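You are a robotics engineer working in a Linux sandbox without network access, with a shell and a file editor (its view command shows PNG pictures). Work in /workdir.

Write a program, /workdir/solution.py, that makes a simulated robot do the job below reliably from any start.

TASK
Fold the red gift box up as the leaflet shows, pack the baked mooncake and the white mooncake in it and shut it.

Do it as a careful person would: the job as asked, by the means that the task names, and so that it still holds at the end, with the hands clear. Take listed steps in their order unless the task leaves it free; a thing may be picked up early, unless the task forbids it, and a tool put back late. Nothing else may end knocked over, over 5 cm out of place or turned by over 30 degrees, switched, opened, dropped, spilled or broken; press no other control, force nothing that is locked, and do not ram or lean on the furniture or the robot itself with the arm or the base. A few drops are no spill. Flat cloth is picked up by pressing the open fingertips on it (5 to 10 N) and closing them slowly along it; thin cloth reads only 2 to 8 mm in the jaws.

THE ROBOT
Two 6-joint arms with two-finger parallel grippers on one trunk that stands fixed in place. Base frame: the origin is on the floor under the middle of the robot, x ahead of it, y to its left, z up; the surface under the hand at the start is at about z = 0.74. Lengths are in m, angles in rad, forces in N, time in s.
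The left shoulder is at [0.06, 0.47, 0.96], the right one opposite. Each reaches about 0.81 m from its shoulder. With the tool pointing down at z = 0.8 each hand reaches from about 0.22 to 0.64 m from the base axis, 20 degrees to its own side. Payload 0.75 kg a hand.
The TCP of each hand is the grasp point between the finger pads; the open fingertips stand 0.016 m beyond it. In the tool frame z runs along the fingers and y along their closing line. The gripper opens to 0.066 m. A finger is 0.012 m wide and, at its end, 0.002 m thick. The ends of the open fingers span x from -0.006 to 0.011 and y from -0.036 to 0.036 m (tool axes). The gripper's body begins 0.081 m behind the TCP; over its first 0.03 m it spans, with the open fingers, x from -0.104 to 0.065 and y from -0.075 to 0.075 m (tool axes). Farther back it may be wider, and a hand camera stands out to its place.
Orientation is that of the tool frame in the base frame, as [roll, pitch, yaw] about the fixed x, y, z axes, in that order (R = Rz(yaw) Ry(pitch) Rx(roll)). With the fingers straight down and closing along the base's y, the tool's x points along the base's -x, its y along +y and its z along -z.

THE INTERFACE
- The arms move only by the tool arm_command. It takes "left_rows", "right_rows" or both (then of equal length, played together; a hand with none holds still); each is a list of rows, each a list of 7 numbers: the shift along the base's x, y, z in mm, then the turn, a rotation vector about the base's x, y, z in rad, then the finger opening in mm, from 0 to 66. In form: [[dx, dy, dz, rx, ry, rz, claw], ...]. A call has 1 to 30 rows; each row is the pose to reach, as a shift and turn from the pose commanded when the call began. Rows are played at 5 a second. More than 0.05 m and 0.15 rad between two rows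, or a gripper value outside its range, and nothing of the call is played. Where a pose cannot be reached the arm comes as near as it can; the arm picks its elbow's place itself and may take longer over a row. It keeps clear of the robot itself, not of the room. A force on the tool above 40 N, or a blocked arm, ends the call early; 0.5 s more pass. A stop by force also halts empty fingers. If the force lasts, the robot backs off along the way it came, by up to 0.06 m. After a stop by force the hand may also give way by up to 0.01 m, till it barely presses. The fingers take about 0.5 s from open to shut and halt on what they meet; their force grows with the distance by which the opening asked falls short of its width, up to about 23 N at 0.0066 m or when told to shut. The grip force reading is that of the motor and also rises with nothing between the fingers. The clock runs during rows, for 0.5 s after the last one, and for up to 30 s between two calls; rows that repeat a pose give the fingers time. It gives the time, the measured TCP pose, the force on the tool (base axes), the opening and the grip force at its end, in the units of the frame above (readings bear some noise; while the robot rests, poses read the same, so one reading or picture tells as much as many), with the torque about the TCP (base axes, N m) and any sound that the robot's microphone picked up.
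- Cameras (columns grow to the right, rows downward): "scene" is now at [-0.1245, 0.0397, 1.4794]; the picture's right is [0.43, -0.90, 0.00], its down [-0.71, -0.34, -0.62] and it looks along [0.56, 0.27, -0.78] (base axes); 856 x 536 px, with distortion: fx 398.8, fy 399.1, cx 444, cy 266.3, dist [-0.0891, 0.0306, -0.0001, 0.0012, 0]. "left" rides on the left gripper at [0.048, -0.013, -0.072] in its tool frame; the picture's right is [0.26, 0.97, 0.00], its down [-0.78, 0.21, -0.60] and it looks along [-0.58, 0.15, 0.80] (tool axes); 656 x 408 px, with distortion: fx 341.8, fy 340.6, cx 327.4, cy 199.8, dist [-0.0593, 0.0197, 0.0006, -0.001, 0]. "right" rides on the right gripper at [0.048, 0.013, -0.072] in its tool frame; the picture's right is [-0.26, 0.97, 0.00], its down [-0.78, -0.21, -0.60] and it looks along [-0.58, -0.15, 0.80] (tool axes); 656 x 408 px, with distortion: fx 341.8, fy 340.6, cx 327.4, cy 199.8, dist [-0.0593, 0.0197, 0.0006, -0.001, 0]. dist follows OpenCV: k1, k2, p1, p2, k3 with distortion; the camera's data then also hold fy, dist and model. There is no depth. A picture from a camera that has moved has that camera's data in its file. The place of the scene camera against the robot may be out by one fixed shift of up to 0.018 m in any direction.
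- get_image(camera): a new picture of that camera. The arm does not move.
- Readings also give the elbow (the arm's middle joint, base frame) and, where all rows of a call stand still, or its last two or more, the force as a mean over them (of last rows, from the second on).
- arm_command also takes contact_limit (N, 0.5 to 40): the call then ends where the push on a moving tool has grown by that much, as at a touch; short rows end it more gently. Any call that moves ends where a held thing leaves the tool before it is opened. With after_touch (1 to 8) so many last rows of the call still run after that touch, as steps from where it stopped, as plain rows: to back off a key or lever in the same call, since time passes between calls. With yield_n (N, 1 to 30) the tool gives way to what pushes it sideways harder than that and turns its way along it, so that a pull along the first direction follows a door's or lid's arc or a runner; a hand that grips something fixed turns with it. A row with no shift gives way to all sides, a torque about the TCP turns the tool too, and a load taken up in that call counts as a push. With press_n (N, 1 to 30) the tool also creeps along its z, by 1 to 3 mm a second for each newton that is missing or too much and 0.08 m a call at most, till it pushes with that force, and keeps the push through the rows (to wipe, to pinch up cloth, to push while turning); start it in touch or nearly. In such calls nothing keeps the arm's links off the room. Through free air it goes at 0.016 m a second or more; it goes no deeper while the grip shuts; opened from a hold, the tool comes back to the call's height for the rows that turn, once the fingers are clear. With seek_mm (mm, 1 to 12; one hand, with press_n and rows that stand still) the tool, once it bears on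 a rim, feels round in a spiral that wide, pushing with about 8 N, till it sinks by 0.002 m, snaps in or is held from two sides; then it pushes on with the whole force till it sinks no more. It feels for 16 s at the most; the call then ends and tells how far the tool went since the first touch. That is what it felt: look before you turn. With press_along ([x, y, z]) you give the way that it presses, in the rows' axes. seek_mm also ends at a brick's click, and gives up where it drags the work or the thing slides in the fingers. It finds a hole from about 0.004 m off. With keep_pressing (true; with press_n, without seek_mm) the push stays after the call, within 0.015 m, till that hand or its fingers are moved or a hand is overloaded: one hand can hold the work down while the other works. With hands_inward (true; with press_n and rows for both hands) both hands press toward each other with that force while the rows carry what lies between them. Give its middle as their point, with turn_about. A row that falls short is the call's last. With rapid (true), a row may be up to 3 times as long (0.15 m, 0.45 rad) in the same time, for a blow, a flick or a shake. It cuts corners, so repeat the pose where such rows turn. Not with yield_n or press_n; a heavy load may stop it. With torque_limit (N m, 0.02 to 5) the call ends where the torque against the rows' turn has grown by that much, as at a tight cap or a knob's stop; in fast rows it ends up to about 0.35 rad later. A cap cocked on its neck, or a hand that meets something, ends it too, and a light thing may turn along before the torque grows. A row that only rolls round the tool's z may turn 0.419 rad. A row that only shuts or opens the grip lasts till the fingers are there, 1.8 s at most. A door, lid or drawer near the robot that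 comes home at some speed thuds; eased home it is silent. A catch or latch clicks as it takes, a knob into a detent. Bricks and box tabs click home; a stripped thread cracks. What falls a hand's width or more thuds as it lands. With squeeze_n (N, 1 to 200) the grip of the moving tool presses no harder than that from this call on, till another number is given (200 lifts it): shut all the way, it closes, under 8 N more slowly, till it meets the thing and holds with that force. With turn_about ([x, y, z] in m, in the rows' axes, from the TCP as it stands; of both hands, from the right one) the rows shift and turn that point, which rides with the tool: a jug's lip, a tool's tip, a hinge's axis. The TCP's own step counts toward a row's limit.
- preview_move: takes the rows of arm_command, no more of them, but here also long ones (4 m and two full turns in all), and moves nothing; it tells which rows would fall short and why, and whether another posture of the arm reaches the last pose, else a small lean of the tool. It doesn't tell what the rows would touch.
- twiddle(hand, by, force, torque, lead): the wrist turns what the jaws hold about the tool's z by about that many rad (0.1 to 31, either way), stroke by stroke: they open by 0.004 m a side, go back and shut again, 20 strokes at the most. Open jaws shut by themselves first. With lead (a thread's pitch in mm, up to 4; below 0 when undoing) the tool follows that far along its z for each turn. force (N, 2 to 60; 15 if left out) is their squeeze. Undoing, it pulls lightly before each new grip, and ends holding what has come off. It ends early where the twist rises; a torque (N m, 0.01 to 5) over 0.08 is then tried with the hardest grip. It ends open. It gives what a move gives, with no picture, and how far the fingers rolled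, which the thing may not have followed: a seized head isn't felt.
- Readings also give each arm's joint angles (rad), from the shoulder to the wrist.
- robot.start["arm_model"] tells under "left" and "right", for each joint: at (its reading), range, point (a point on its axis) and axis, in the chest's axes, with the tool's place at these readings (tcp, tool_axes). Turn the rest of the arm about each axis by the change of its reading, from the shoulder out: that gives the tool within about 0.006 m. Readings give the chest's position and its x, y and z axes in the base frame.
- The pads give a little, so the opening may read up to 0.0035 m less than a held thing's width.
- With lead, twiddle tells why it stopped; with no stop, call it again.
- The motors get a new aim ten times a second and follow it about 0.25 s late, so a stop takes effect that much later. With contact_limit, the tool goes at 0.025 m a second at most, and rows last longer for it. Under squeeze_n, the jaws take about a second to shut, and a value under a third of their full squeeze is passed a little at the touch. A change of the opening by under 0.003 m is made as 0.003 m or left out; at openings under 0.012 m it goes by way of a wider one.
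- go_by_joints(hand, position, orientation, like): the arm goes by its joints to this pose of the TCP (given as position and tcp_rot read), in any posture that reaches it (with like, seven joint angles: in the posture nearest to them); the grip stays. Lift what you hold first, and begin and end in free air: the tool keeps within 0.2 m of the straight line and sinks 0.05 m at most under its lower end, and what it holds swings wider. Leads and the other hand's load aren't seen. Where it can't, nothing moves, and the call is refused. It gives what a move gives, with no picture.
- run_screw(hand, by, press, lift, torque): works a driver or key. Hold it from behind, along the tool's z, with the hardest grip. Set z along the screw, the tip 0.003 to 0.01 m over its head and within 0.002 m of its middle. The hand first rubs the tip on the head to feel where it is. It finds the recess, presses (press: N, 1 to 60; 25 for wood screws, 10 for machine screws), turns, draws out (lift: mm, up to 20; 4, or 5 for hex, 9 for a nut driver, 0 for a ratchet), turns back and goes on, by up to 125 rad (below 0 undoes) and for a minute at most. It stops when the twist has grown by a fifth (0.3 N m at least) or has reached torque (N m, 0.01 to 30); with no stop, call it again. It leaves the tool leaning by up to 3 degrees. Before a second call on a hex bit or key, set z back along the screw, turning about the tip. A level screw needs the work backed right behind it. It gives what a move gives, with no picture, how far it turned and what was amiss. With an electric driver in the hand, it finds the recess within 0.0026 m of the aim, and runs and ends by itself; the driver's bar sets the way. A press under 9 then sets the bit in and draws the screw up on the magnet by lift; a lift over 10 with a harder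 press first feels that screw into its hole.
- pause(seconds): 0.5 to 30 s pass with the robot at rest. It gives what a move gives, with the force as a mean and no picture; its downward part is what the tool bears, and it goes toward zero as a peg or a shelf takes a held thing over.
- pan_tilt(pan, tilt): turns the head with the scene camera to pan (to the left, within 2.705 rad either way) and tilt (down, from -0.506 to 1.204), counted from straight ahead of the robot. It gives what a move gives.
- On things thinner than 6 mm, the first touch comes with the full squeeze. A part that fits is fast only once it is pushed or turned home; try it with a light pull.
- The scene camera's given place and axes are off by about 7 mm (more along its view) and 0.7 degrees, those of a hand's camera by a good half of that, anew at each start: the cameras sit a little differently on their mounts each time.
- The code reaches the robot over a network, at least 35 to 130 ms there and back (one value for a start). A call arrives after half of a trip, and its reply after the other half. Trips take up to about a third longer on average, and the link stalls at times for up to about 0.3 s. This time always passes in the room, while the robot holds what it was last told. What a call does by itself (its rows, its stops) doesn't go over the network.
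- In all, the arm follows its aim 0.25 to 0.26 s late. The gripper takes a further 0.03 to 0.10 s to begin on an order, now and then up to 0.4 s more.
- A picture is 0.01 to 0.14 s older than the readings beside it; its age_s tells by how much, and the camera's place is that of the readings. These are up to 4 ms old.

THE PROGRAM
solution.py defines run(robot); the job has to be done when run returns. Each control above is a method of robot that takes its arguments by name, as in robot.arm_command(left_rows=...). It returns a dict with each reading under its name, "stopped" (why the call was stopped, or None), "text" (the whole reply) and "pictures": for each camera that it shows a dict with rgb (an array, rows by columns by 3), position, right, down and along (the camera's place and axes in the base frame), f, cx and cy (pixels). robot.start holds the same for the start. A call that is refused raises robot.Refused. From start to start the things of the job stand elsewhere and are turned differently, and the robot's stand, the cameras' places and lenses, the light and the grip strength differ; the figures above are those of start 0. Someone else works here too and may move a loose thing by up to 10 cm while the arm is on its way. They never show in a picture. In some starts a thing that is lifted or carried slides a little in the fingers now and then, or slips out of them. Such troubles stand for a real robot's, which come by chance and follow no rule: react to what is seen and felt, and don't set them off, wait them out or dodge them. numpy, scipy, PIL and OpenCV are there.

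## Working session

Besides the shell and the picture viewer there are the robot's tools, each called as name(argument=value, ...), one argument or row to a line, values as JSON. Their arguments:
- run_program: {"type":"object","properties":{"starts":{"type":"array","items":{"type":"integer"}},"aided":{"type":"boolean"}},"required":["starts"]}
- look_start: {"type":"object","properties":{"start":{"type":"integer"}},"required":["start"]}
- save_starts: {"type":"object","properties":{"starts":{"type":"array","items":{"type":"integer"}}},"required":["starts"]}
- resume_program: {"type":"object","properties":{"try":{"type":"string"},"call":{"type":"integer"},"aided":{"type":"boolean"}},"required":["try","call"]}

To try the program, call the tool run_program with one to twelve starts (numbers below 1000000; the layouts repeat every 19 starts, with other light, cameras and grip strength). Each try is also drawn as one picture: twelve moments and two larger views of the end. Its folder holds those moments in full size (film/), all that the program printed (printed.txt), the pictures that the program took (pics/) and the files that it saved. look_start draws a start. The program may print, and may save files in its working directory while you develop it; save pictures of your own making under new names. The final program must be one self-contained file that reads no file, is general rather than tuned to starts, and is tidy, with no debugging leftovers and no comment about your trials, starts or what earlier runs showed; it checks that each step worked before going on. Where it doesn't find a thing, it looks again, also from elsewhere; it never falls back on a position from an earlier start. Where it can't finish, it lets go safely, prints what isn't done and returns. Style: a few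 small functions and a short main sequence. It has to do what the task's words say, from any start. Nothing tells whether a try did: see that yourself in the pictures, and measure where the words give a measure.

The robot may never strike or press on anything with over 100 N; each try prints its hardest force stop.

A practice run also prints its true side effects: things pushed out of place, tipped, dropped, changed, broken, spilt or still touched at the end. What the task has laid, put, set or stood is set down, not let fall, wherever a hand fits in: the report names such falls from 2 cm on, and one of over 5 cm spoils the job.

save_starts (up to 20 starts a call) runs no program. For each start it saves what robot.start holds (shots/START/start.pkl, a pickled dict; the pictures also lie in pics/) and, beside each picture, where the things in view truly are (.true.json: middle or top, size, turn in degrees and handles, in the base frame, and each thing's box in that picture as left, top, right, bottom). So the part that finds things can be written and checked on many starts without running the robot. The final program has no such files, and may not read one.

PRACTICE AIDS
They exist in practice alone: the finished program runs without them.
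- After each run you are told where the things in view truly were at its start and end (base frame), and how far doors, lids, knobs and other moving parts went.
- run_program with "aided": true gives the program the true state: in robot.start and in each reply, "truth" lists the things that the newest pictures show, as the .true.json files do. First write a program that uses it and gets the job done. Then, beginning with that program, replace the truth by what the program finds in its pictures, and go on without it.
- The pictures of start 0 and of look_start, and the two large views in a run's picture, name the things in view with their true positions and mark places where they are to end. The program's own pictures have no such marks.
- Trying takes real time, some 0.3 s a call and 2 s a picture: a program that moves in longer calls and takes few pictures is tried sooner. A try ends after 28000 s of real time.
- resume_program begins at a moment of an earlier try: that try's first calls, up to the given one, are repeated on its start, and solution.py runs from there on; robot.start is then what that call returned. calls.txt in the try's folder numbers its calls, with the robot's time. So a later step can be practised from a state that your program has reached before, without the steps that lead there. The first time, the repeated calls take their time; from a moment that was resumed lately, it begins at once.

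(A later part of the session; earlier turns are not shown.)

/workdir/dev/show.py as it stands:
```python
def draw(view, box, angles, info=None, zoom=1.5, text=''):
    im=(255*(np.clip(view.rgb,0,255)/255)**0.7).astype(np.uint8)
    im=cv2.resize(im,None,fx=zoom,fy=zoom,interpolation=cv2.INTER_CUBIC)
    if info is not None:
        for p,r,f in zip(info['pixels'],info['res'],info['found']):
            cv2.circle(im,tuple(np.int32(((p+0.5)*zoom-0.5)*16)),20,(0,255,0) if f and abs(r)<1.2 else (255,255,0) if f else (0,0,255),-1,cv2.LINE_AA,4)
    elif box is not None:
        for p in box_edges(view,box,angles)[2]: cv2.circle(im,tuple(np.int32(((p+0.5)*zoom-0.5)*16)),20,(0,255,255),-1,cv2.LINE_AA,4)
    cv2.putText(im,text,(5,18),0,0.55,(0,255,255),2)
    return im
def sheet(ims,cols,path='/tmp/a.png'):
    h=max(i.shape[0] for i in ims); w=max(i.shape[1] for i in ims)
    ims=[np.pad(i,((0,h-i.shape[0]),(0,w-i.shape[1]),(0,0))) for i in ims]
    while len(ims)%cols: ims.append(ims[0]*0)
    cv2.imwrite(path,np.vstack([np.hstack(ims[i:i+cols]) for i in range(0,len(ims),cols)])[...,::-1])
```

```bash
cd /workdir; ls; ls dev runs; cat dev/mk.sh; cat dev/geom.py dev/box.py
```

```text
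dev
pics
runs
shots
solution.py
start0
dev:
arm.py
base0.py
base1.py
base2.py
box.py
dbg.py
e1.py
e10.py
e2.py
e3.py
e4.py
e5.py
e6.py
e7.py
e8.py
e9.py
fitlag.py
geo.py
geom.py
k.py
kin.py
mk.sh
mont.py
plot.py
show.py
trueposes.json
util.py
vis.py
world.py
x1.py

runs:
002_start0
003_start0
004_start16
005_start16
006_start16
007_start16
008_start15
008_start16
009_start15
010_start15
011_start15
012_start15
012_start16
012_start9
013_start16
014_start15
015_start15
016_start15
017_start15
018_start15
019_start15
020_start15
#!/bin/bash
# mk.sh file... : geom box vis arm world show dbg + files
cd /workdir/dev; cat geom.py box.py vis.py arm.py world.py show.py dbg.py "$@" > ../solution.py
from types import SimpleNamespace

import cv2
import numpy as np
import scipy.linalg
from scipy.spatial.transform import Rotation

X, Y, Z = np.eye(3)
TABLE = 740.0                      # all lengths are in mm


def unit(v):
    v = np.asarray(v, float)
    return v / np.linalg.norm(v)


def rot(axis, degrees):
    return cv2.Rodrigues(unit(axis) * np.radians(degrees))[0]


def rotvec(R):
    return Rotation.from_matrix(R).as_rotvec()


def frame(R=np.eye(3), p=(0, 0, 0)):
    T = np.eye(4)
    T[:3, :3], T[:3, 3] = R, p
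    return T


def about(point, R):
    return frame(R, point - R @ point)


def nudge(point, step):
    """A shift step[:3] with a turn step[3:] about the point."""
    return frame(p=step[:3]) @ about(point, cv2.Rodrigues(np.array(step[3:], float))[0])


def apply(T, points):
    return np.asarray(points, float) @ T[:3, :3].T + T[:3, 3]


inv = np.linalg.inv

# ---------------------------------------------------------------- the box
# Box frame: origin on the table under the middle of the bottom, y toward the lid.
CARD = 2.9


def mirrored(half):
    return half + [(-x, y) for x, y in reversed(half)]


def make_panels():
    """name: (parent, point on the hinge, direction away from the hinge, outline), lying flat."""
    panels = {
        'bottom': (None, (0, 0), (0, 1), mirrored([(81.5, -51.6), (81.5, 51.6)])),
        'front': ('bottom', (0, -51.6), (0, -1), mirrored([(82.7, -102.8), (82.7, -56), (81, -51.6)])),
        'top': ('front', (0, -102.8), (0, -1), mirrored([(78.5, -109.6), (78.5, -102.8)])),
        'inner': ('top', (0, -109.6), (0, -1), mirrored(
            [(27.5, -157.8), (30, -160.8), (60, -160.8), (62.5, -157.8), (76.2, -157.8), (78.5, -109.6)])),
        'back': ('bottom', (0, 51.6), (0, 1), mirrored([(80.9, 51.6), (80.9, 102.6)])),
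        'lid': ('back', (0, 102.6), (0, 1), mirrored([(76.9, 102.6), (76.9, 195.6)])),
        'flap': ('lid', (0, 195.6), (0, 1), mirrored([(71.5, 195.6), (60, 237.7)])),
    }
    for s, mark in ((1, '+'), (-1, '-')):
        for name, parent, hinge, away, outline in (
                ('side', 'bottom', (81.5, 0), (1, 0), [(81.5, -48.2), (132, -48.2), (132, 48.2), (81.5, 48.2)]),
                ('fear', 'side' + mark, (106, -48.2), (0, -1),
                 [(84.3, -48.2), (84.3, -107.3), (120, -107.3), (130.2, -87), (130.2, -48.2)]),
                ('bear', 'side' + mark, (106, 48.2), (0, 1),
                 [(130.2, 48.2), (130.2, 87), (119.5, 106.4), (84, 106.4), (84, 48.2)]),
                ('wing', 'lid', (76.9, 150), (1, 0),
                 [(76.9, 108.5), (84, 109.5), (92, 115), (101, 124), (108, 135), (119, 157), (119, 172), (76.9, 189.5)])):
            panels[name + mark] = (parent, (s * hinge[0], hinge[1]), (s * away[0], away[1]),
                                   [(s * x, y) for x, y in outline][::s])
    return panels


PANELS = make_panels()
SLOTS = [[(s * x, y) for x, y in ((26, -47.2), (26, -42.3), (63, -42.3), (63, -47.2))][::s] for s in (1, -1)]


def fold(angles):
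    """The frame of each panel in the box frame, at these hinge angles."""
    frames = {}
    for name, (parent, hinge, away, _) in PANELS.items():
        turn = rot(np.cross((*away, 0), Z), angles.get(name, 0))
        frames[name] = frames.get(parent, np.eye(4)) @ about(np.array((*hinge, CARD / 2)), turn)
    return frames


def make_outline():
    """Points along all edges: panel, place, outward normal, and the crease on which each lies."""
    rows = []
    for name, (_, _, _, outline) in PANELS.items():
        for loop in [outline] + (SLOTS if name == 'bottom' else []):
            for a, b in zip(np.array(loop), np.roll(loop, -1, 0)):
                count = int(np.linalg.norm(b - a) / 3)
                normal = np.cross((*unit(b - a), 0), Z) if count else None
                for point in np.linspace(a, b, count + 2)[1:-1]:
                    crease = [n for n, (parent, hinge, away, _) in PANELS.items() if parent and name in (n, parent)
                              and abs(np.dot(point - hinge, away)) < 0.1]
                    rows.append((name, (*point, CARD / 2), normal, crease[0] if crease else ''))
    return [np.array(column) for column in zip(*rows)]


def make_chart():
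    """Which panel covers each square millimetre of the flat blank."""
    chart = np.full((500, 500), -1, np.int32)
    for i, (_, _, _, outline) in enumerate(PANELS.values()):
        cv2.fillPoly(chart, [np.int32(np.round(outline)) + 250], i)
    return chart


OUTLINE, CHART = make_outline(), make_chart()


def hidden(points, eye, frames):
    """Which of these points (box frame) lie behind a panel."""
    behind = np.zeros(len(points), bool)
    for i, T in enumerate(frames.values()):
        p, e = apply(inv(T), points) - Z * CARD / 2, apply(inv(T), eye) - Z * CARD / 2
        share = p[:, 2] / (p[:, 2] - e[2] + 1e-9)
        hit = np.clip(p + share[:, None] * (e - p) + 250.5, 0, 499).astype(int)
        behind |= (share > 0) & (share < 1) & (abs(p[:, 2]) > 0.2) & (CHART[hit[:, 1], hit[:, 0]] == i)
    return behind


def visible_edges(eye, angles):
    """The edge points seen from the eye: their panels, places and normals in the panels' own frames."""
    names, points, normals, creases = OUTLINE
    frames, points = fold(angles), points.copy()
    for name, T in frames.items():
        points[names == name, 2] += CARD / 2 * np.sign(apply(inv(T), eye)[2] - CARD / 2)
    bent = np.array([not c or angles.get(c, 0) > 40 for c in creases])
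    keep = bent & ~hidden(carry(frames, names, points), eye, frames)
    return names[keep], points[keep], normals[keep]


def carry(frames, names, points):
    placed = np.empty_like(points)
    for name, T in frames.items():
        placed[names == name] = apply(T, points[names == name])
    return placed
```

```bash
cd /workdir; cat dev/vis.py dev/arm.py
```

```text
# ---------------------------------------------------------------- pictures
PIVOT = np.array([0, 0, 100.0])            # near the fingertips, in a hand camera's frame


class View:
    """A picture with its camera, and maps of what is red card and what is dark robot."""

    def __init__(self, picture):
        self.pose = frame(np.array([picture[k] for k in ('right', 'down', 'along')]).T,
                          np.array(picture['position']) * 1000)
        self.focal = np.array([picture['f'], picture.get('fy', picture['f'])])
        self.middle = np.array([picture['cx'], picture['cy']])
        self.dist = np.array(picture.get('dist', np.zeros(5)))
        self.rgb = cv2.GaussianBlur(np.float32(picture['rgb']), (0, 0), 0.8)
        self.log = np.log(self.rgb + 8)
        r, g, b = self.log.transpose(2, 0, 1)
        self.red = np.clip((r - g - np.maximum(g - b, 0) - 0.28) / 0.2, 0, 1)
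        light = self.rgb.max(2)
        dark = (light < 0.5 * np.percentile(light, 97)) & (self.red < 0.3)
        self.dark = np.float32(cv2.morphologyEx(np.uint8(dark), cv2.MORPH_OPEN, np.ones((7, 7))))

    def pixels(self, points):
        """Points in the camera's frame to pixels."""
        depth = np.maximum(points[..., 2], 5)
        x, y = np.clip(points[..., 0] / depth, -2, 2), np.clip(points[..., 1] / depth, -2, 2)
        k1, k2, p1, p2, _ = self.dist
        rr = x * x + y * y
        gain = 1 + k1 * rr + k2 * rr * rr
        return self.middle + self.focal * np.stack([x * gain + 2 * p1 * x * y + p2 * (rr + 2 * x * x),
                                                    y * gain + 2 * p2 * x * y + p1 * (rr + 2 * y * y)], -1)

    def rays(self, pixels):
        K = np.array([[self.focal[0], 0, self.middle[0]], [0, self.focal[1], self.middle[1]], [0, 0, 1]])
        flat = cv2.undistortPoints(np.float64(pixels).reshape(-1, 1, 2), K, self.dist)[:, 0]
        return np.c_[flat, np.ones(len(flat))]

    def sample(self, image, pixels):
        return cv2.remap(image, np.float32(pixels), None, cv2.INTER_LINEAR, borderMode=cv2.BORDER_REPLICATE)

    def holds(self, pixels, margin=3):
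        return ((pixels > margin) & (pixels < np.array(self.red.shape[::-1]) - margin)).all(-1)

    def card_edges(self, pixels, normals, reach):
        """How strongly red card ends at each whole step along the normals, within the reach."""
        line = pixels[:, None] + np.arange(-reach - 4, reach + 5)[None, :, None] * normals[:, None]
        log, red, dark = (self.sample(image, line) for image in (self.log, self.red, self.dark))
        step = np.linalg.norm(log[:, 5:-3] - log[:, 3:-5], axis=2)
        return step * red[:, 2:-6] * (1 - np.maximum(dark[:, 8:], dark[:, 6:-2])) * self.holds(line[:, 4:-4])


def peaks(strength, floor):
    """For each row the offset of the best peak from the middle, near ones preferred, and whether there is one."""
    reach = strength.shape[1] // 2
    offsets = np.arange(-reach, reach + 1)
    a, b, c = strength[:, :-2], strength[:, 1:-1], strength[:, 2:]
    worth = np.where((b >= a) & (b > c) & (b > floor), np.minimum(b, 0.5), 0) * (1 - 0.7 * abs(offsets[1:-1]) / reach)
    rows, best = np.arange(len(b)), worth.argmax(1)
    a, b, c = a[rows, best], b[rows, best], c[rows, best]
    return offsets[best + 1] + 0.5 * (a - c) / np.minimum(a - 2 * b + c, -1e-6), worth[rows, best] > 0


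def image_edges(view, points, tangents, outward):
    """Pixels and outward image normals of edge points given in the camera's frame."""
    pixels = view.pixels(points)
    normals = (view.pixels(points + tangents) - pixels)[:, ::-1] * (1, -1)
    normals *= np.sign(((view.pixels(points + outward) - pixels) * normals).sum(1))[:, None]
    return pixels, normals / (np.linalg.norm(normals, axis=1)[:, None] + 1e-9)


def box_edges(view, box, angles):
    """The box's edges as they should appear; box is its frame in the camera's frame."""
    names, points, normals = visible_edges(inv(box)[:3, 3], angles)
    frames = {name: box @ T for name, T in fold(angles).items()}
    placed = carry(frames, names, points)
    pixels, across = image_edges(view, placed, carry(frames, names, points + np.cross(normals, Z)) - placed,
                                 carry(frames, names, points + normals) - placed)
    keep = view.holds(pixels) & (placed[:, 2] > 20)
    return names[keep], points[keep], pixels[keep], across[keep]


def fit_box(view, box, spread, angles, free, reaches):
    """Move the box (a frame in the camera's frame) and its free hinges onto the picture's edges.

    spread is the covariance of its shift and turn about the fingertips, free the uncertainty of each
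    free hinge. Gives that shift and turn, their covariance, the angles, and the share of edges found."""
    scale = scipy.linalg.block_diag(np.linalg.cholesky(spread), np.diag(list(free.values())))

    def state(x):
        x = scale @ x
        return nudge(PIVOT, x[:6]) @ box, {**angles, **{n: angles.get(n, 0) + d for n, d in zip(free, x[6:])}}

    def project(x):
        T, bends = state(x)
        return view.pixels(apply(T, carry(fold(bends), names, points)))

    x = np.zeros(len(scale))
    for reach in reaches:
        names, points, pixels, normals = box_edges(view, *state(x))
        if len(names) < 10:
            return None
        offset, found = peaks(view.card_edges(pixels, normals, reach), 0.08)
        J = np.stack([((project(x + 0.01 * e) - pixels) * normals).sum(1) / 0.01 for e in np.eye(len(x))], 1)
        step, H = robust_step(J, offset, found, x, max(reach / 6, 0.6), 0.15)
        x += step
    good = found & (abs(offset - J @ step) < 1.5)
    clear = view.sample(view.dark, pixels[:, None] + np.array([-4, 0, 4])[:, None] * normals[:, None]).max(1) < 0.1
    return SimpleNamespace(step=(scale @ x)[:6], spread=(scale @ inv(H) @ scale.T)[:6, :6], angles=state(x)[1],
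                           count=good.sum(), share=good.sum() / max(clear.sum(), 1), box=state(x)[0],
                           info=dict(pixels=pixels, res=offset - J @ step, found=found, names=names))


def finger_edges(gap):
    """Points, tangents and outward directions along the outline of both fingertips (tool frame)."""
    rows = []
    for side in (1, -1):
        a, b, a_up, b_up = (np.array([[8.75, 0.4, 16.85], [-1.3, 0, 15.95], [15, 13.55, -14], [-18.5, 4.6, -34]])
                            + Y * gap / 2) * (1, side, 1)
        for start, end, outward in ((a, a_up, X), (b, b_up, -X), (a, b, Z)):
            rows += [(point, unit(end - start), outward) for point in np.linspace(start, end, 14)[2:-2]]
    return [np.array(column) for column in zip(*rows)]


def fit_fingers(view, tool, gap):
    """The tool's frame in the camera's frame, from the outline of the fingertips; None if they don't show."""
    points, tangents, outward = finger_edges(gap)
    sigma, x = np.array([4, 4, 5, 0.004, 0.004, 0.004]), np.zeros(6)

    def state(x):
        return nudge(np.zeros(3), x * sigma) @ tool

    for reach in (45, 45, 30, 15, 8, 4, 3):
        T = state(x)
        pixels, normals = image_edges(view, apply(T, points), tangents @ T[:3, :3].T, outward @ T[:3, :3].T)
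        line = pixels[:, None] + np.arange(-reach - 4, reach + 5)[None, :, None] * normals[:, None]
        light, dark = view.sample(view.rgb.max(2), line), view.sample(view.dark, line)
        offset, found = peaks((light[:, 5:-3] - light[:, 3:-5]) / 200 * dark[:, :-8] * (1 - dark[:, 8:]), 0.08)
        J = np.stack([((view.pixels(apply(state(x + 0.01 * e), points)) - pixels) * normals).sum(1) / 0.01
                      for e in np.eye(6)], 1)
        step = robust_step(J, offset, found, x, max(reach / 5, 0.5))[0]
        x += step
    return state(x) if (found & (abs(offset - J @ step) < 1)).mean() > 0.85 else None


def robust_step(J, offset, found, x, scale, worth=1.0):
    """A least-squares step that shrugs off false matches; x is in units of its own uncertainty."""
    step = np.zeros(len(x))
    for _ in range(8):
        weight = worth * found / (scale ** 2 + (offset - J @ step) ** 2)
        H = J.T @ (J * weight[:, None]) + np.eye(len(x))
        step = np.linalg.solve(H, J.T @ (weight * offset) - x)
    return step, H

# ---------------------------------------------------------------- the arms
SHOULDER = {'left': np.array([60., 470, 960]), 'right': np.array([60., -470, 960])}
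UPPER, FOREARM, HAND = np.array([59.55, 0, 300]), 300.0, 199.8
PLAY = np.array([4.8, 10.4, 7.8, 2, 2, 4]) / 1000          # rad that friction holds each joint back
SAG = np.array([0, 2.6, 2.65, 11, 7, 0]) / 1000            # rad that it gives for each N m
DOWN = np.diag([-1., 1, -1])


def spin(axis, angle):
    return cv2.Rodrigues(axis * angle)[0]


def chain(side, q):
    """The tool's frame, and a point on each joint's axis and that axis."""
    waist = spin(Z, q[0])
    upper = waist @ spin(Y, q[1])
    fore = upper @ spin(Y, q[2])
    rolled = fore @ spin(Z, q[3])
    tool = rolled @ spin(Y, q[4]) @ spin(Z, q[5])
    shoulder = SHOULDER[side]
    elbow = shoulder + upper @ UPPER
    wrist = elbow + fore[:, 2] * FOREARM
    return (frame(tool, wrist + tool[:, 2] * HAND), np.array([shoulder, shoulder, elbow, wrist, wrist, wrist]),
            np.array([Z, waist[:, 1], waist[:, 1], fore[:, 2], rolled[:, 1], tool[:, 2]]))


def joints(side, T):
    """The joint angles that put the tool there."""
    x, y, z = T[:3, 3] - T[:3, 2] * HAND - SHOULDER[side]
    upper, offset, out = np.linalg.norm(UPPER), np.arctan2(UPPER[0], UPPER[2]), np.hypot(x, y)
    bend = np.arccos(np.clip((out ** 2 + z ** 2 - upper ** 2 - FOREARM ** 2) / (2 * upper * FOREARM), -1, 1))
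    q = [np.arctan2(y, x), np.arctan2(out, z) - np.arctan2(FOREARM * np.sin(bend), upper + FOREARM * np.cos(bend))
         - offset, bend + offset]
    M = (spin(Z, q[0]) @ spin(Y, q[1] + q[2])).T @ T[:3, :3]
    return np.array(q + [np.arctan2(M[1, 2], M[0, 2]), np.arccos(np.clip(M[2, 2], -1, 1)), np.arctan2(M[2, 1], -M[2, 0])])


def droop(side, q):
    """How far the arm's own weight turns each joint."""
    tool, points, axes = chain(side, q)
    torque = np.zeros(6)
    for mass, place, count in ((0.8, points[1:3].mean(0), 2), (0.8, points[2:4].mean(0), 3),
                               (0.9, apply(tool, (-10, 0, -110)), 6)):
        torque[:count] += (axes * np.cross(place - points, -0.0098 * mass * Z)).sum(1)[:count]
    return SAG * torque


def between(A, B, share):
    return frame(cv2.Rodrigues(rotvec(B[:3, :3] @ A[:3, :3].T) * share)[0] @ A[:3, :3],
                 A[:3, 3] + (B[:3, 3] - A[:3, 3]) * share)


def apart(A, B):
    """Distance and angle (degrees) between two frames."""
    return np.linalg.norm(A[:3, 3] - B[:3, 3]), np.degrees(np.linalg.norm(rotvec(A[:3, :3] @ B[:3, :3].T)))


def wrapped(angle):
    return (angle + np.pi) % (2 * np.pi) - np.pi


class Arm:
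    """One arm, driven in true poses: its errors of reading, its sag and its friction are allowed for."""
    MIDDLE = np.array([400, 150, TABLE])

    def __init__(self, robot, side):
        self.robot, self.side = robot, side
        self.error = np.zeros(12)          # of the six joints; shift and turn of the whole arm
        self.mount = None                  # the tool in the camera's frame
        self.take(robot.start)
        self.command, self.aim, self.gap = self.read, self.read, round(self.opening)
        self.lead, self.trim = np.zeros(6), np.zeros(3)

    def take(self, reply):
        self.read = frame(Rotation.from_euler('xyz', reply[self.side + '_tcp_rot']).as_matrix(),
                          np.array(reply[self.side + '_position']) * 1000)
        self.opening = reply[self.side + '_finger_gap'] * 1000
        self.reply = reply

    def pose(self, error=None):
        error = self.error if error is None else error
        return nudge(self.MIDDLE, error[6:]) @ chain(self.side, joints(self.side, self.read) + error[:6])[0]

    def motors(self, T):
        return joints(self.side, inv(nudge(self.MIDDLE, self.error[6:])) @ T) - self.error[:6]

    def anchor(self, T):
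        """Go there by the joints, which also makes the commanded pose known."""
        q = self.motors(T)
        self.command, self.aim, self.lead = chain(self.side, q - droop(self.side, q))[0], T, np.zeros(6)
        self.take(self.robot.go_by_joints(
            hand=self.side, position=(self.command[:3, 3] / 1000).tolist(),
            orientation=Rotation.from_matrix(self.command[:3, :3]).as_euler('xyz').tolist()))

    def rows(self, steps):
        """Rows for these (pose, opening) steps, which become the arm's aim."""
        start, before, rows = self.command, self.motors(self.aim), []
        for self.aim, self.gap in steps:
            q = self.motors(frame(p=self.trim) @ self.aim)
            self.lead = np.clip(self.lead + 10 * wrapped(self.motors(self.aim) - before), -PLAY, PLAY)
            before = self.motors(self.aim)
            self.command = chain(self.side, q + self.lead - droop(self.side, q))[0]
            rows.append([*map(float, self.command[:3, 3] - start[:3, 3]),
                         *map(float, rotvec(self.command[:3, :3] @ start[:3, :3].T)), float(np.clip(self.gap, 0, 66))])
        return rows

    def steps(self, path, pace):
        """The (pose, opening) waypoints cut into steps of at most pace mm."""
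        steps, (A, a) = [], (self.aim, self.gap)
        for B, b in path:
            b = a if b is None else b
            distance, angle = apart(A, B)
            count = int(max(distance / pace, angle / min(6, pace * 0.8), abs(b - a) / pace / 2)) + 1
            steps += [(between(A, B, i / count), a + (b - a) * i / count) for i in range(1, count + 1)]
            A, a = B, b
        return steps

    def follow(self, path, pace=8, **options):
        steps = self.steps(path, pace)
        for i in range(0, len(steps), 30):
            self.take(self.robot.arm_command(**{self.side + '_rows': self.rows(steps[i:i + 30])}, **options))
            if self.reply['stopped']:
                self.command, self.aim, self.lead = self.read, self.pose(), np.zeros(6)
                return False
        return True

    def go(self, T=None, gap=None, pace=25, **options):
        return self.follow([(self.aim if T is None else T, gap)], pace, **options)

    def settle(self, within=0.7):
        """In free air: take out what is left between the aim and the pose."""
        for _ in range(4):
            aim, miss = self.aim, self.aim[:3, 3] - self.pose()[:3, 3]
            if np.linalg.norm(miss) < within:
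                break
            self.trim = np.clip(self.trim + 0.4 * miss, -6, 6)
            self.aim = self.pose()
            self.go(aim)
```

```bash
cd /workdir; cat dev/world.py dev/show.py dev/dbg.py dev/x1.py dev/e8.py dev/e10.py
```

```text
# ---------------------------------------------------------------- what is known
class World:
    """The arms and the box, with one joint estimate of the arms' errors and the box's place."""
    ARM_SPREAD = np.r_[np.radians([0.8, 0.8, 0.8, 2.5, 3, 4]), 7, 7, 7, np.radians([0.4, 0.4, 0.4])]
    JITTER = np.r_[[0.45] * 3, [0.002] * 3]

    def __init__(self, robot):
        self.robot = robot
        self.left, self.right = Arm(robot, 'left'), Arm(robot, 'right')
        self.state = np.zeros(27)
        self.left.error, self.right.error, self.place = self.state[:12], self.state[12:24], self.state[24:]
        self.spread = np.diag(np.r_[self.ARM_SPREAD, self.ARM_SPREAD, 0, 0, 0] ** 2)
        self.angles = {name: 0.0 for name in PANELS}

    def box(self, place=None):
        x, y, yaw = self.place if place is None else place
        return frame(spin(Z, yaw), (x, y, TABLE))

    def loosen(self, shift, turn):
        """The box may have moved by about so many mm and degrees."""
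        self.spread[24:, 24:] += np.diag([shift, shift, np.radians(turn)]) ** 2

    def view(self, arm):
        view = View(self.robot.get_image(camera=arm.side)['pictures'][arm.side])
        if arm.mount is None:
            arm.mount = fit_fingers(view, inv(view.pose) @ arm.read, arm.opening)
        return view

    def look(self, arm, free=None, view=None):
        """Update the estimate from a picture of the box by this hand's camera. False if it doesn't fit."""
        view = view or self.view(arm)
        if arm.mount is None:
            return False
        part = slice(0, 12) if arm is self.left else slice(12, 24)

        def seen(state):
            return arm.mount @ inv(arm.pose(state[part])) @ self.box(state[24:])

        box, G = seen(self.state), np.zeros((6, 27))
        for i in range(27):
            change = seen(self.state + 1e-4 * np.eye(27)[i]) @ inv(box)
            G[:, i] = np.r_[apply(change, PIVOT) - PIVOT, rotvec(change[:3, :3])] / 1e-4
        spread = G @ self.spread @ G.T + np.diag(self.JITTER ** 2)
        wide = np.sqrt(np.trace(spread[:3, :3])) > 6
        fit = fit_box(view, box, spread, self.angles, free or {}, (40, 40) * int(wide) + (24, 14, 8, 5, 3, 3))
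        DEBUG(self, arm, view, box, fit)
        if fit is None or fit.count < 40 or fit.share < 0.5:
            return False
        gain = self.spread @ G.T @ inv(spread)
        self.state += gain @ fit.step
        self.spread -= gain @ (spread - fit.spread) @ gain.T
        self.angles = fit.angles
        aim_shift = None
        return True
def draw(view, box, angles, info=None, zoom=1.5, text=''):
    im=(255*(np.clip(view.rgb,0,255)/255)**0.7).astype(np.uint8)
    im=cv2.resize(im,None,fx=zoom,fy=zoom,interpolation=cv2.INTER_CUBIC)
    if info is not None:
        for p,r,f in zip(info['pixels'],info['res'],info['found']):
            cv2.circle(im,tuple(np.int32(((p+0.5)*zoom-0.5)*16)),20,(0,255,0) if f and abs(r)<1.2 else (255,255,0) if f else (0,0,255),-1,cv2.LINE_AA,4)
    elif box is not None:
        for p in box_edges(view,box,angles)[2]: cv2.circle(im,tuple(np.int32(((p+0.5)*zoom-0.5)*16)),20,(0,255,255),-1,cv2.LINE_AA,4)
    cv2.putText(im,text,(5,18),0,0.55,(0,255,255),2)
    return im
def sheet(ims,cols,path='/tmp/a.png'):
    h=max(i.shape[0] for i in ims); w=max(i.shape[1] for i in ims)
    ims=[np.pad(i,((0,h-i.shape[0]),(0,w-i.shape[1]),(0,0))) for i in ims]
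    while len(ims)%cols: ims.append(ims[0]*0)
    cv2.imwrite(path,np.vstack([np.hstack(ims[i:i+cols]) for i in range(0,len(ims),cols)])[...,::-1])
import pickle
np.set_printoptions(precision=1,suppress=True,linewidth=200)
NAMES={'front wall':'front','wall top':'top','inner wall':'inner','back wall':'back','lid':'lid','lid flap':'flap'}
for a_,b_ in (('right','+'),('left','-')):
    NAMES.update({a_+' side':'side'+b_,a_+' front ear':'fear'+b_,a_+' back ear':'bear'+b_,a_+' lid wing':'wing'+b_})
def truth(o):
    t={x['name'].replace('red gift box','').strip():x for x in o.get('truth') or []}
    return {NAMES[k]:v['now'] for k,v in t.items() if 'now' in v and k in NAMES}, t.get('')
def tstr(o):
    a,b=truth(o)
    return ' '.join(f'{k}={v:.0f}' for k,v in sorted(a.items()) if abs(v)>0.7)+(f" box {np.array(b['centre'])*1000} {b['yaw']} t{b['tilt']}" if b else '')
NPIC=[0]
def DEBUG(w,arm,view,box,fit):
    NPIC[0]+=1
    if fit is None: print('look',NPIC[0],'none'); return
    print('look',NPIC[0],arm.side[0],'n',fit.count,'share %.2f'%fit.share,'step',fit.step[:3],np.degrees(fit.step[3:]),' '.join(f'{k}={v:.0f}' for k,v in sorted(fit.angles.items()) if abs(v)>0.7))
    cv2.imwrite(f'look{NPIC[0]:03d}.jpg',draw(view,fit.box,fit.angles,fit.info,1,str(NPIC[0]))[...,::-1])
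def tip(side,gap): return np.array([3.7,side*gap/2,16.3])
def rep(w,arm,tag='',s=1):
    B=inv(w.box()); T=B@arm.pose(); A=B@arm.aim
    print(tag,arm.side[0],'tips',apply(T,tip(s,arm.opening)),apply(T,tip(-s,arm.opening)),'err',T[:3,3]-A[:3,3],'gap %.1f/%.1f'%(arm.opening,arm.gap),'g',arm.reply[arm.side+'_gripper_force'],'F',np.array(arm.reply[arm.side+'_wrist_force']),arm.reply['stopped'] or '','|',tstr(arm.reply))
def save(w,name='w.pkl'):
    pickle.dump((w.state,w.spread,w.angles,[{k:v for k,v in a.__dict__.items() if k not in('robot','reply','error')} for a in (w.left,w.right)]),open(name,'wb'))
def start_from_truth(robot):
    w=World(robot); b=truth(robot.start)[1]
    w.place[:]=b['centre'][0]*1000,b['centre'][1]*1000,np.radians(b['yaw']); w.loosen(3,1)
    return w
def calib(w,arm):
    c=w.box()[:3,3]; s=1 if arm.side=='left' else -1
    first=True
    for dx,dy,dz,rx,ry,rz in ((-20,0,170,0,0,0),(-50,-40,120,-25,0,70),(-30,60,110,-10,-15,70),(0,60,130,-25,10,-60),(-60,-30,100,0,-10,-70),(-60,20,90,-30,-15,0)):
        T=frame(rot(X,rx)@rot(Y,ry)@rot(Z,rz)@DOWN,c+(dx,dy,dz))
        if first: arm.anchor(T); first=False
        else: arm.go(T)
        w.look(arm); arm.aim=arm.pose()
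    print(np.degrees(arm.error[:6]),arm.error[6:9],w.place[:2],np.degrees(w.place[2]))
def pinch(w,u,r_in,tilt,gap,z=CARD,along=0,s=1):
    """finger -s tip at distance r_in along u; finger +s outward; tilt lifts the outer tip"""
    u=np.array(u,float); v=np.cross(Z,u)
    y=s*u; R=rot(np.cross(u,Z),tilt)@np.array([np.cross(y,-Z),y,-Z]).T
    return w.box()@frame(R,u*r_in+v*along+Z*z-R@tip(-s,gap))

def push(w,u,r,z,tilt,gap=66,along=0,s=1):
    u=np.array(u,float); v=np.cross(Z,u)
    y=s*u; R=rot(np.cross(u,Z),tilt)@np.array([np.cross(y,-Z),y,-Z]).T
    return w.box()@frame(R,u*r+v*along+Z*z-R@tip(s,gap))
def run(robot):
    w=start_from_truth(robot); a=w.left; b=w.right
    b.anchor(frame(DOWN,(300,-300,950)))
    calib(w,a)
    a.go(frame(DOWN,(380,380,900)))
    RR=rot(Z,57)@rot(Y,-45)@DOWN
    for z,R in ((130,rot(Z,57)@rot(Y,-25)@DOWN),(90,rot(Z,57)@rot(Y,-35)@rot(Z,40)@DOWN),(50,RR)):
        b.go(frame(R,apply(w.box(),(90 if z>60 else 65,-20,z))-R@tip(0,0))); w.look(b); b.aim=b.pose()
    b.go(frame(RR,apply(w.box(),(65,-20,25))-RR@tip(0,0)),0)
    b.go(frame(RR,apply(w.box(),(65,-20,-10))-RR@tip(0,0)),0,pace=5); rep(w,b,'hold')
    u=(-1,0,0); t=-20
    a.go(push(w,u,140,40,t),66); w.loosen(2,1); w.look(a)
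    a.go(push(w,u,138,5,t),66,pace=8); a.settle(); w.look(a); rep(w,a,'hover')
    a.go(push(w,u,136,0,t),pace=3); rep(w,a,'down')
    a.go(push(w,u,127,0,t),pace=3); rep(w,a,'push')
    def arc(th,r=50.5-4): return push(w,u,81.5+r*np.cos(np.radians(th)),0.5+r*np.sin(np.radians(th)),t)
    a.follow([(arc(th),None) for th in (5,10,15)],3); rep(w,a,'15')
    a.follow([(arc(th),None) for th in (22,30)],4); rep(w,a,'30')
    a.follow([(arc(th,44),None) for th in (40,50)],4); rep(w,a,'50')
    a.follow([(arc(th,40),None) for th in (60,70)],4); rep(w,a,'70')
    a.follow([(arc(th,36),None) for th in (80,90)],4); rep(w,a,'90')
    a.follow([(arc(th,36),None) for th in (75,60,45,30)],8); rep(w,a,'back')
    robot.get_image(camera='scene');print(tstr(robot.pause(seconds=10)))
    a.follow([(arc(th,40),None) for th in (45,60,75,90,105,120)],8); rep(w,a,'120')
    a.follow([(arc(th,40),None) for th in (105,90,75,60,45,30)],8); rep(w,a,'back')
    a.follow([(arc(th,44),None) for th in (45,60,75,90,105,120,135)],8); rep(w,a,'135')
    a.follow([(arc(th,44),None) for th in (120,105,90,75,60,45,30)],8); rep(w,a,'back')
    robot.get_image(camera='scene');print(tstr(robot.pause(seconds=20)))
def run(robot):
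    w=start_from_truth(robot); a=w.left
    w.right.anchor(frame(DOWN,(300,-300,950)))
    global DEBUG
    DEBUG=lambda *a:None
    calib(w,a)
    u=(-1,0,0); s=1
    t0=-np.degrees((CARD-0.8)/66)
    def st():
        T=inv(w.box())@a.pose(); p=apply(T,tip(1,a.opening));q=apply(T,tip(-1,a.opening)); A,b=truth(a.reply)
        return '(in %.1f %.1f out %.1f %.1f g%.1f %.1f b%.0f|%.1f)'%(-q[0],q[2],-p[0],p[2],a.opening,a.reply['left_gripper_force'],(np.array(b['centre'])*1000-w.box()[:3,3])@w.box()[:3,0],A.get('side-',-9))
    for depth,rate in ((-3,0.5),(-3,0.25),(-6,0.25)):
        a.go(pinch(w,u,68,t0,66,60,s=s),66); w.loosen(15,5); w.look(a,{'side-':10}); print(w.angles['side-'])
        if w.angles['side-']>5: break
        a.go(pinch(w,u,68,t0,66,10,s=s),pace=10); w.look(a); a.settle()
        a.go(pinch(w,u,68,t0,66,depth,s=s),pace=3); line=st()
        a.go(pinch(w,u,66.5,t0,62.9,depth,s=s),62.9,pace=8); line+=st()
        for t1,t2 in ((0,10),(10,20),(20,32),(32,44)):
            a.follow([(pinch(w,u,64-rate*t,t,62.9,depth,s=s),None) for t in np.arange(t1+2,t2+1,2)],8); line+='\n  '+st()
        print(line)
        a.follow([(pinch(w,u,64-rate*44,t,62.9,depth,s=s),None) for t in np.arange(40,-1,-4)],8); print('down',st())
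        a.go(None,66); a.go(pinch(w,u,68-rate*44,0,66,50,s=s)); print('up',st())
```

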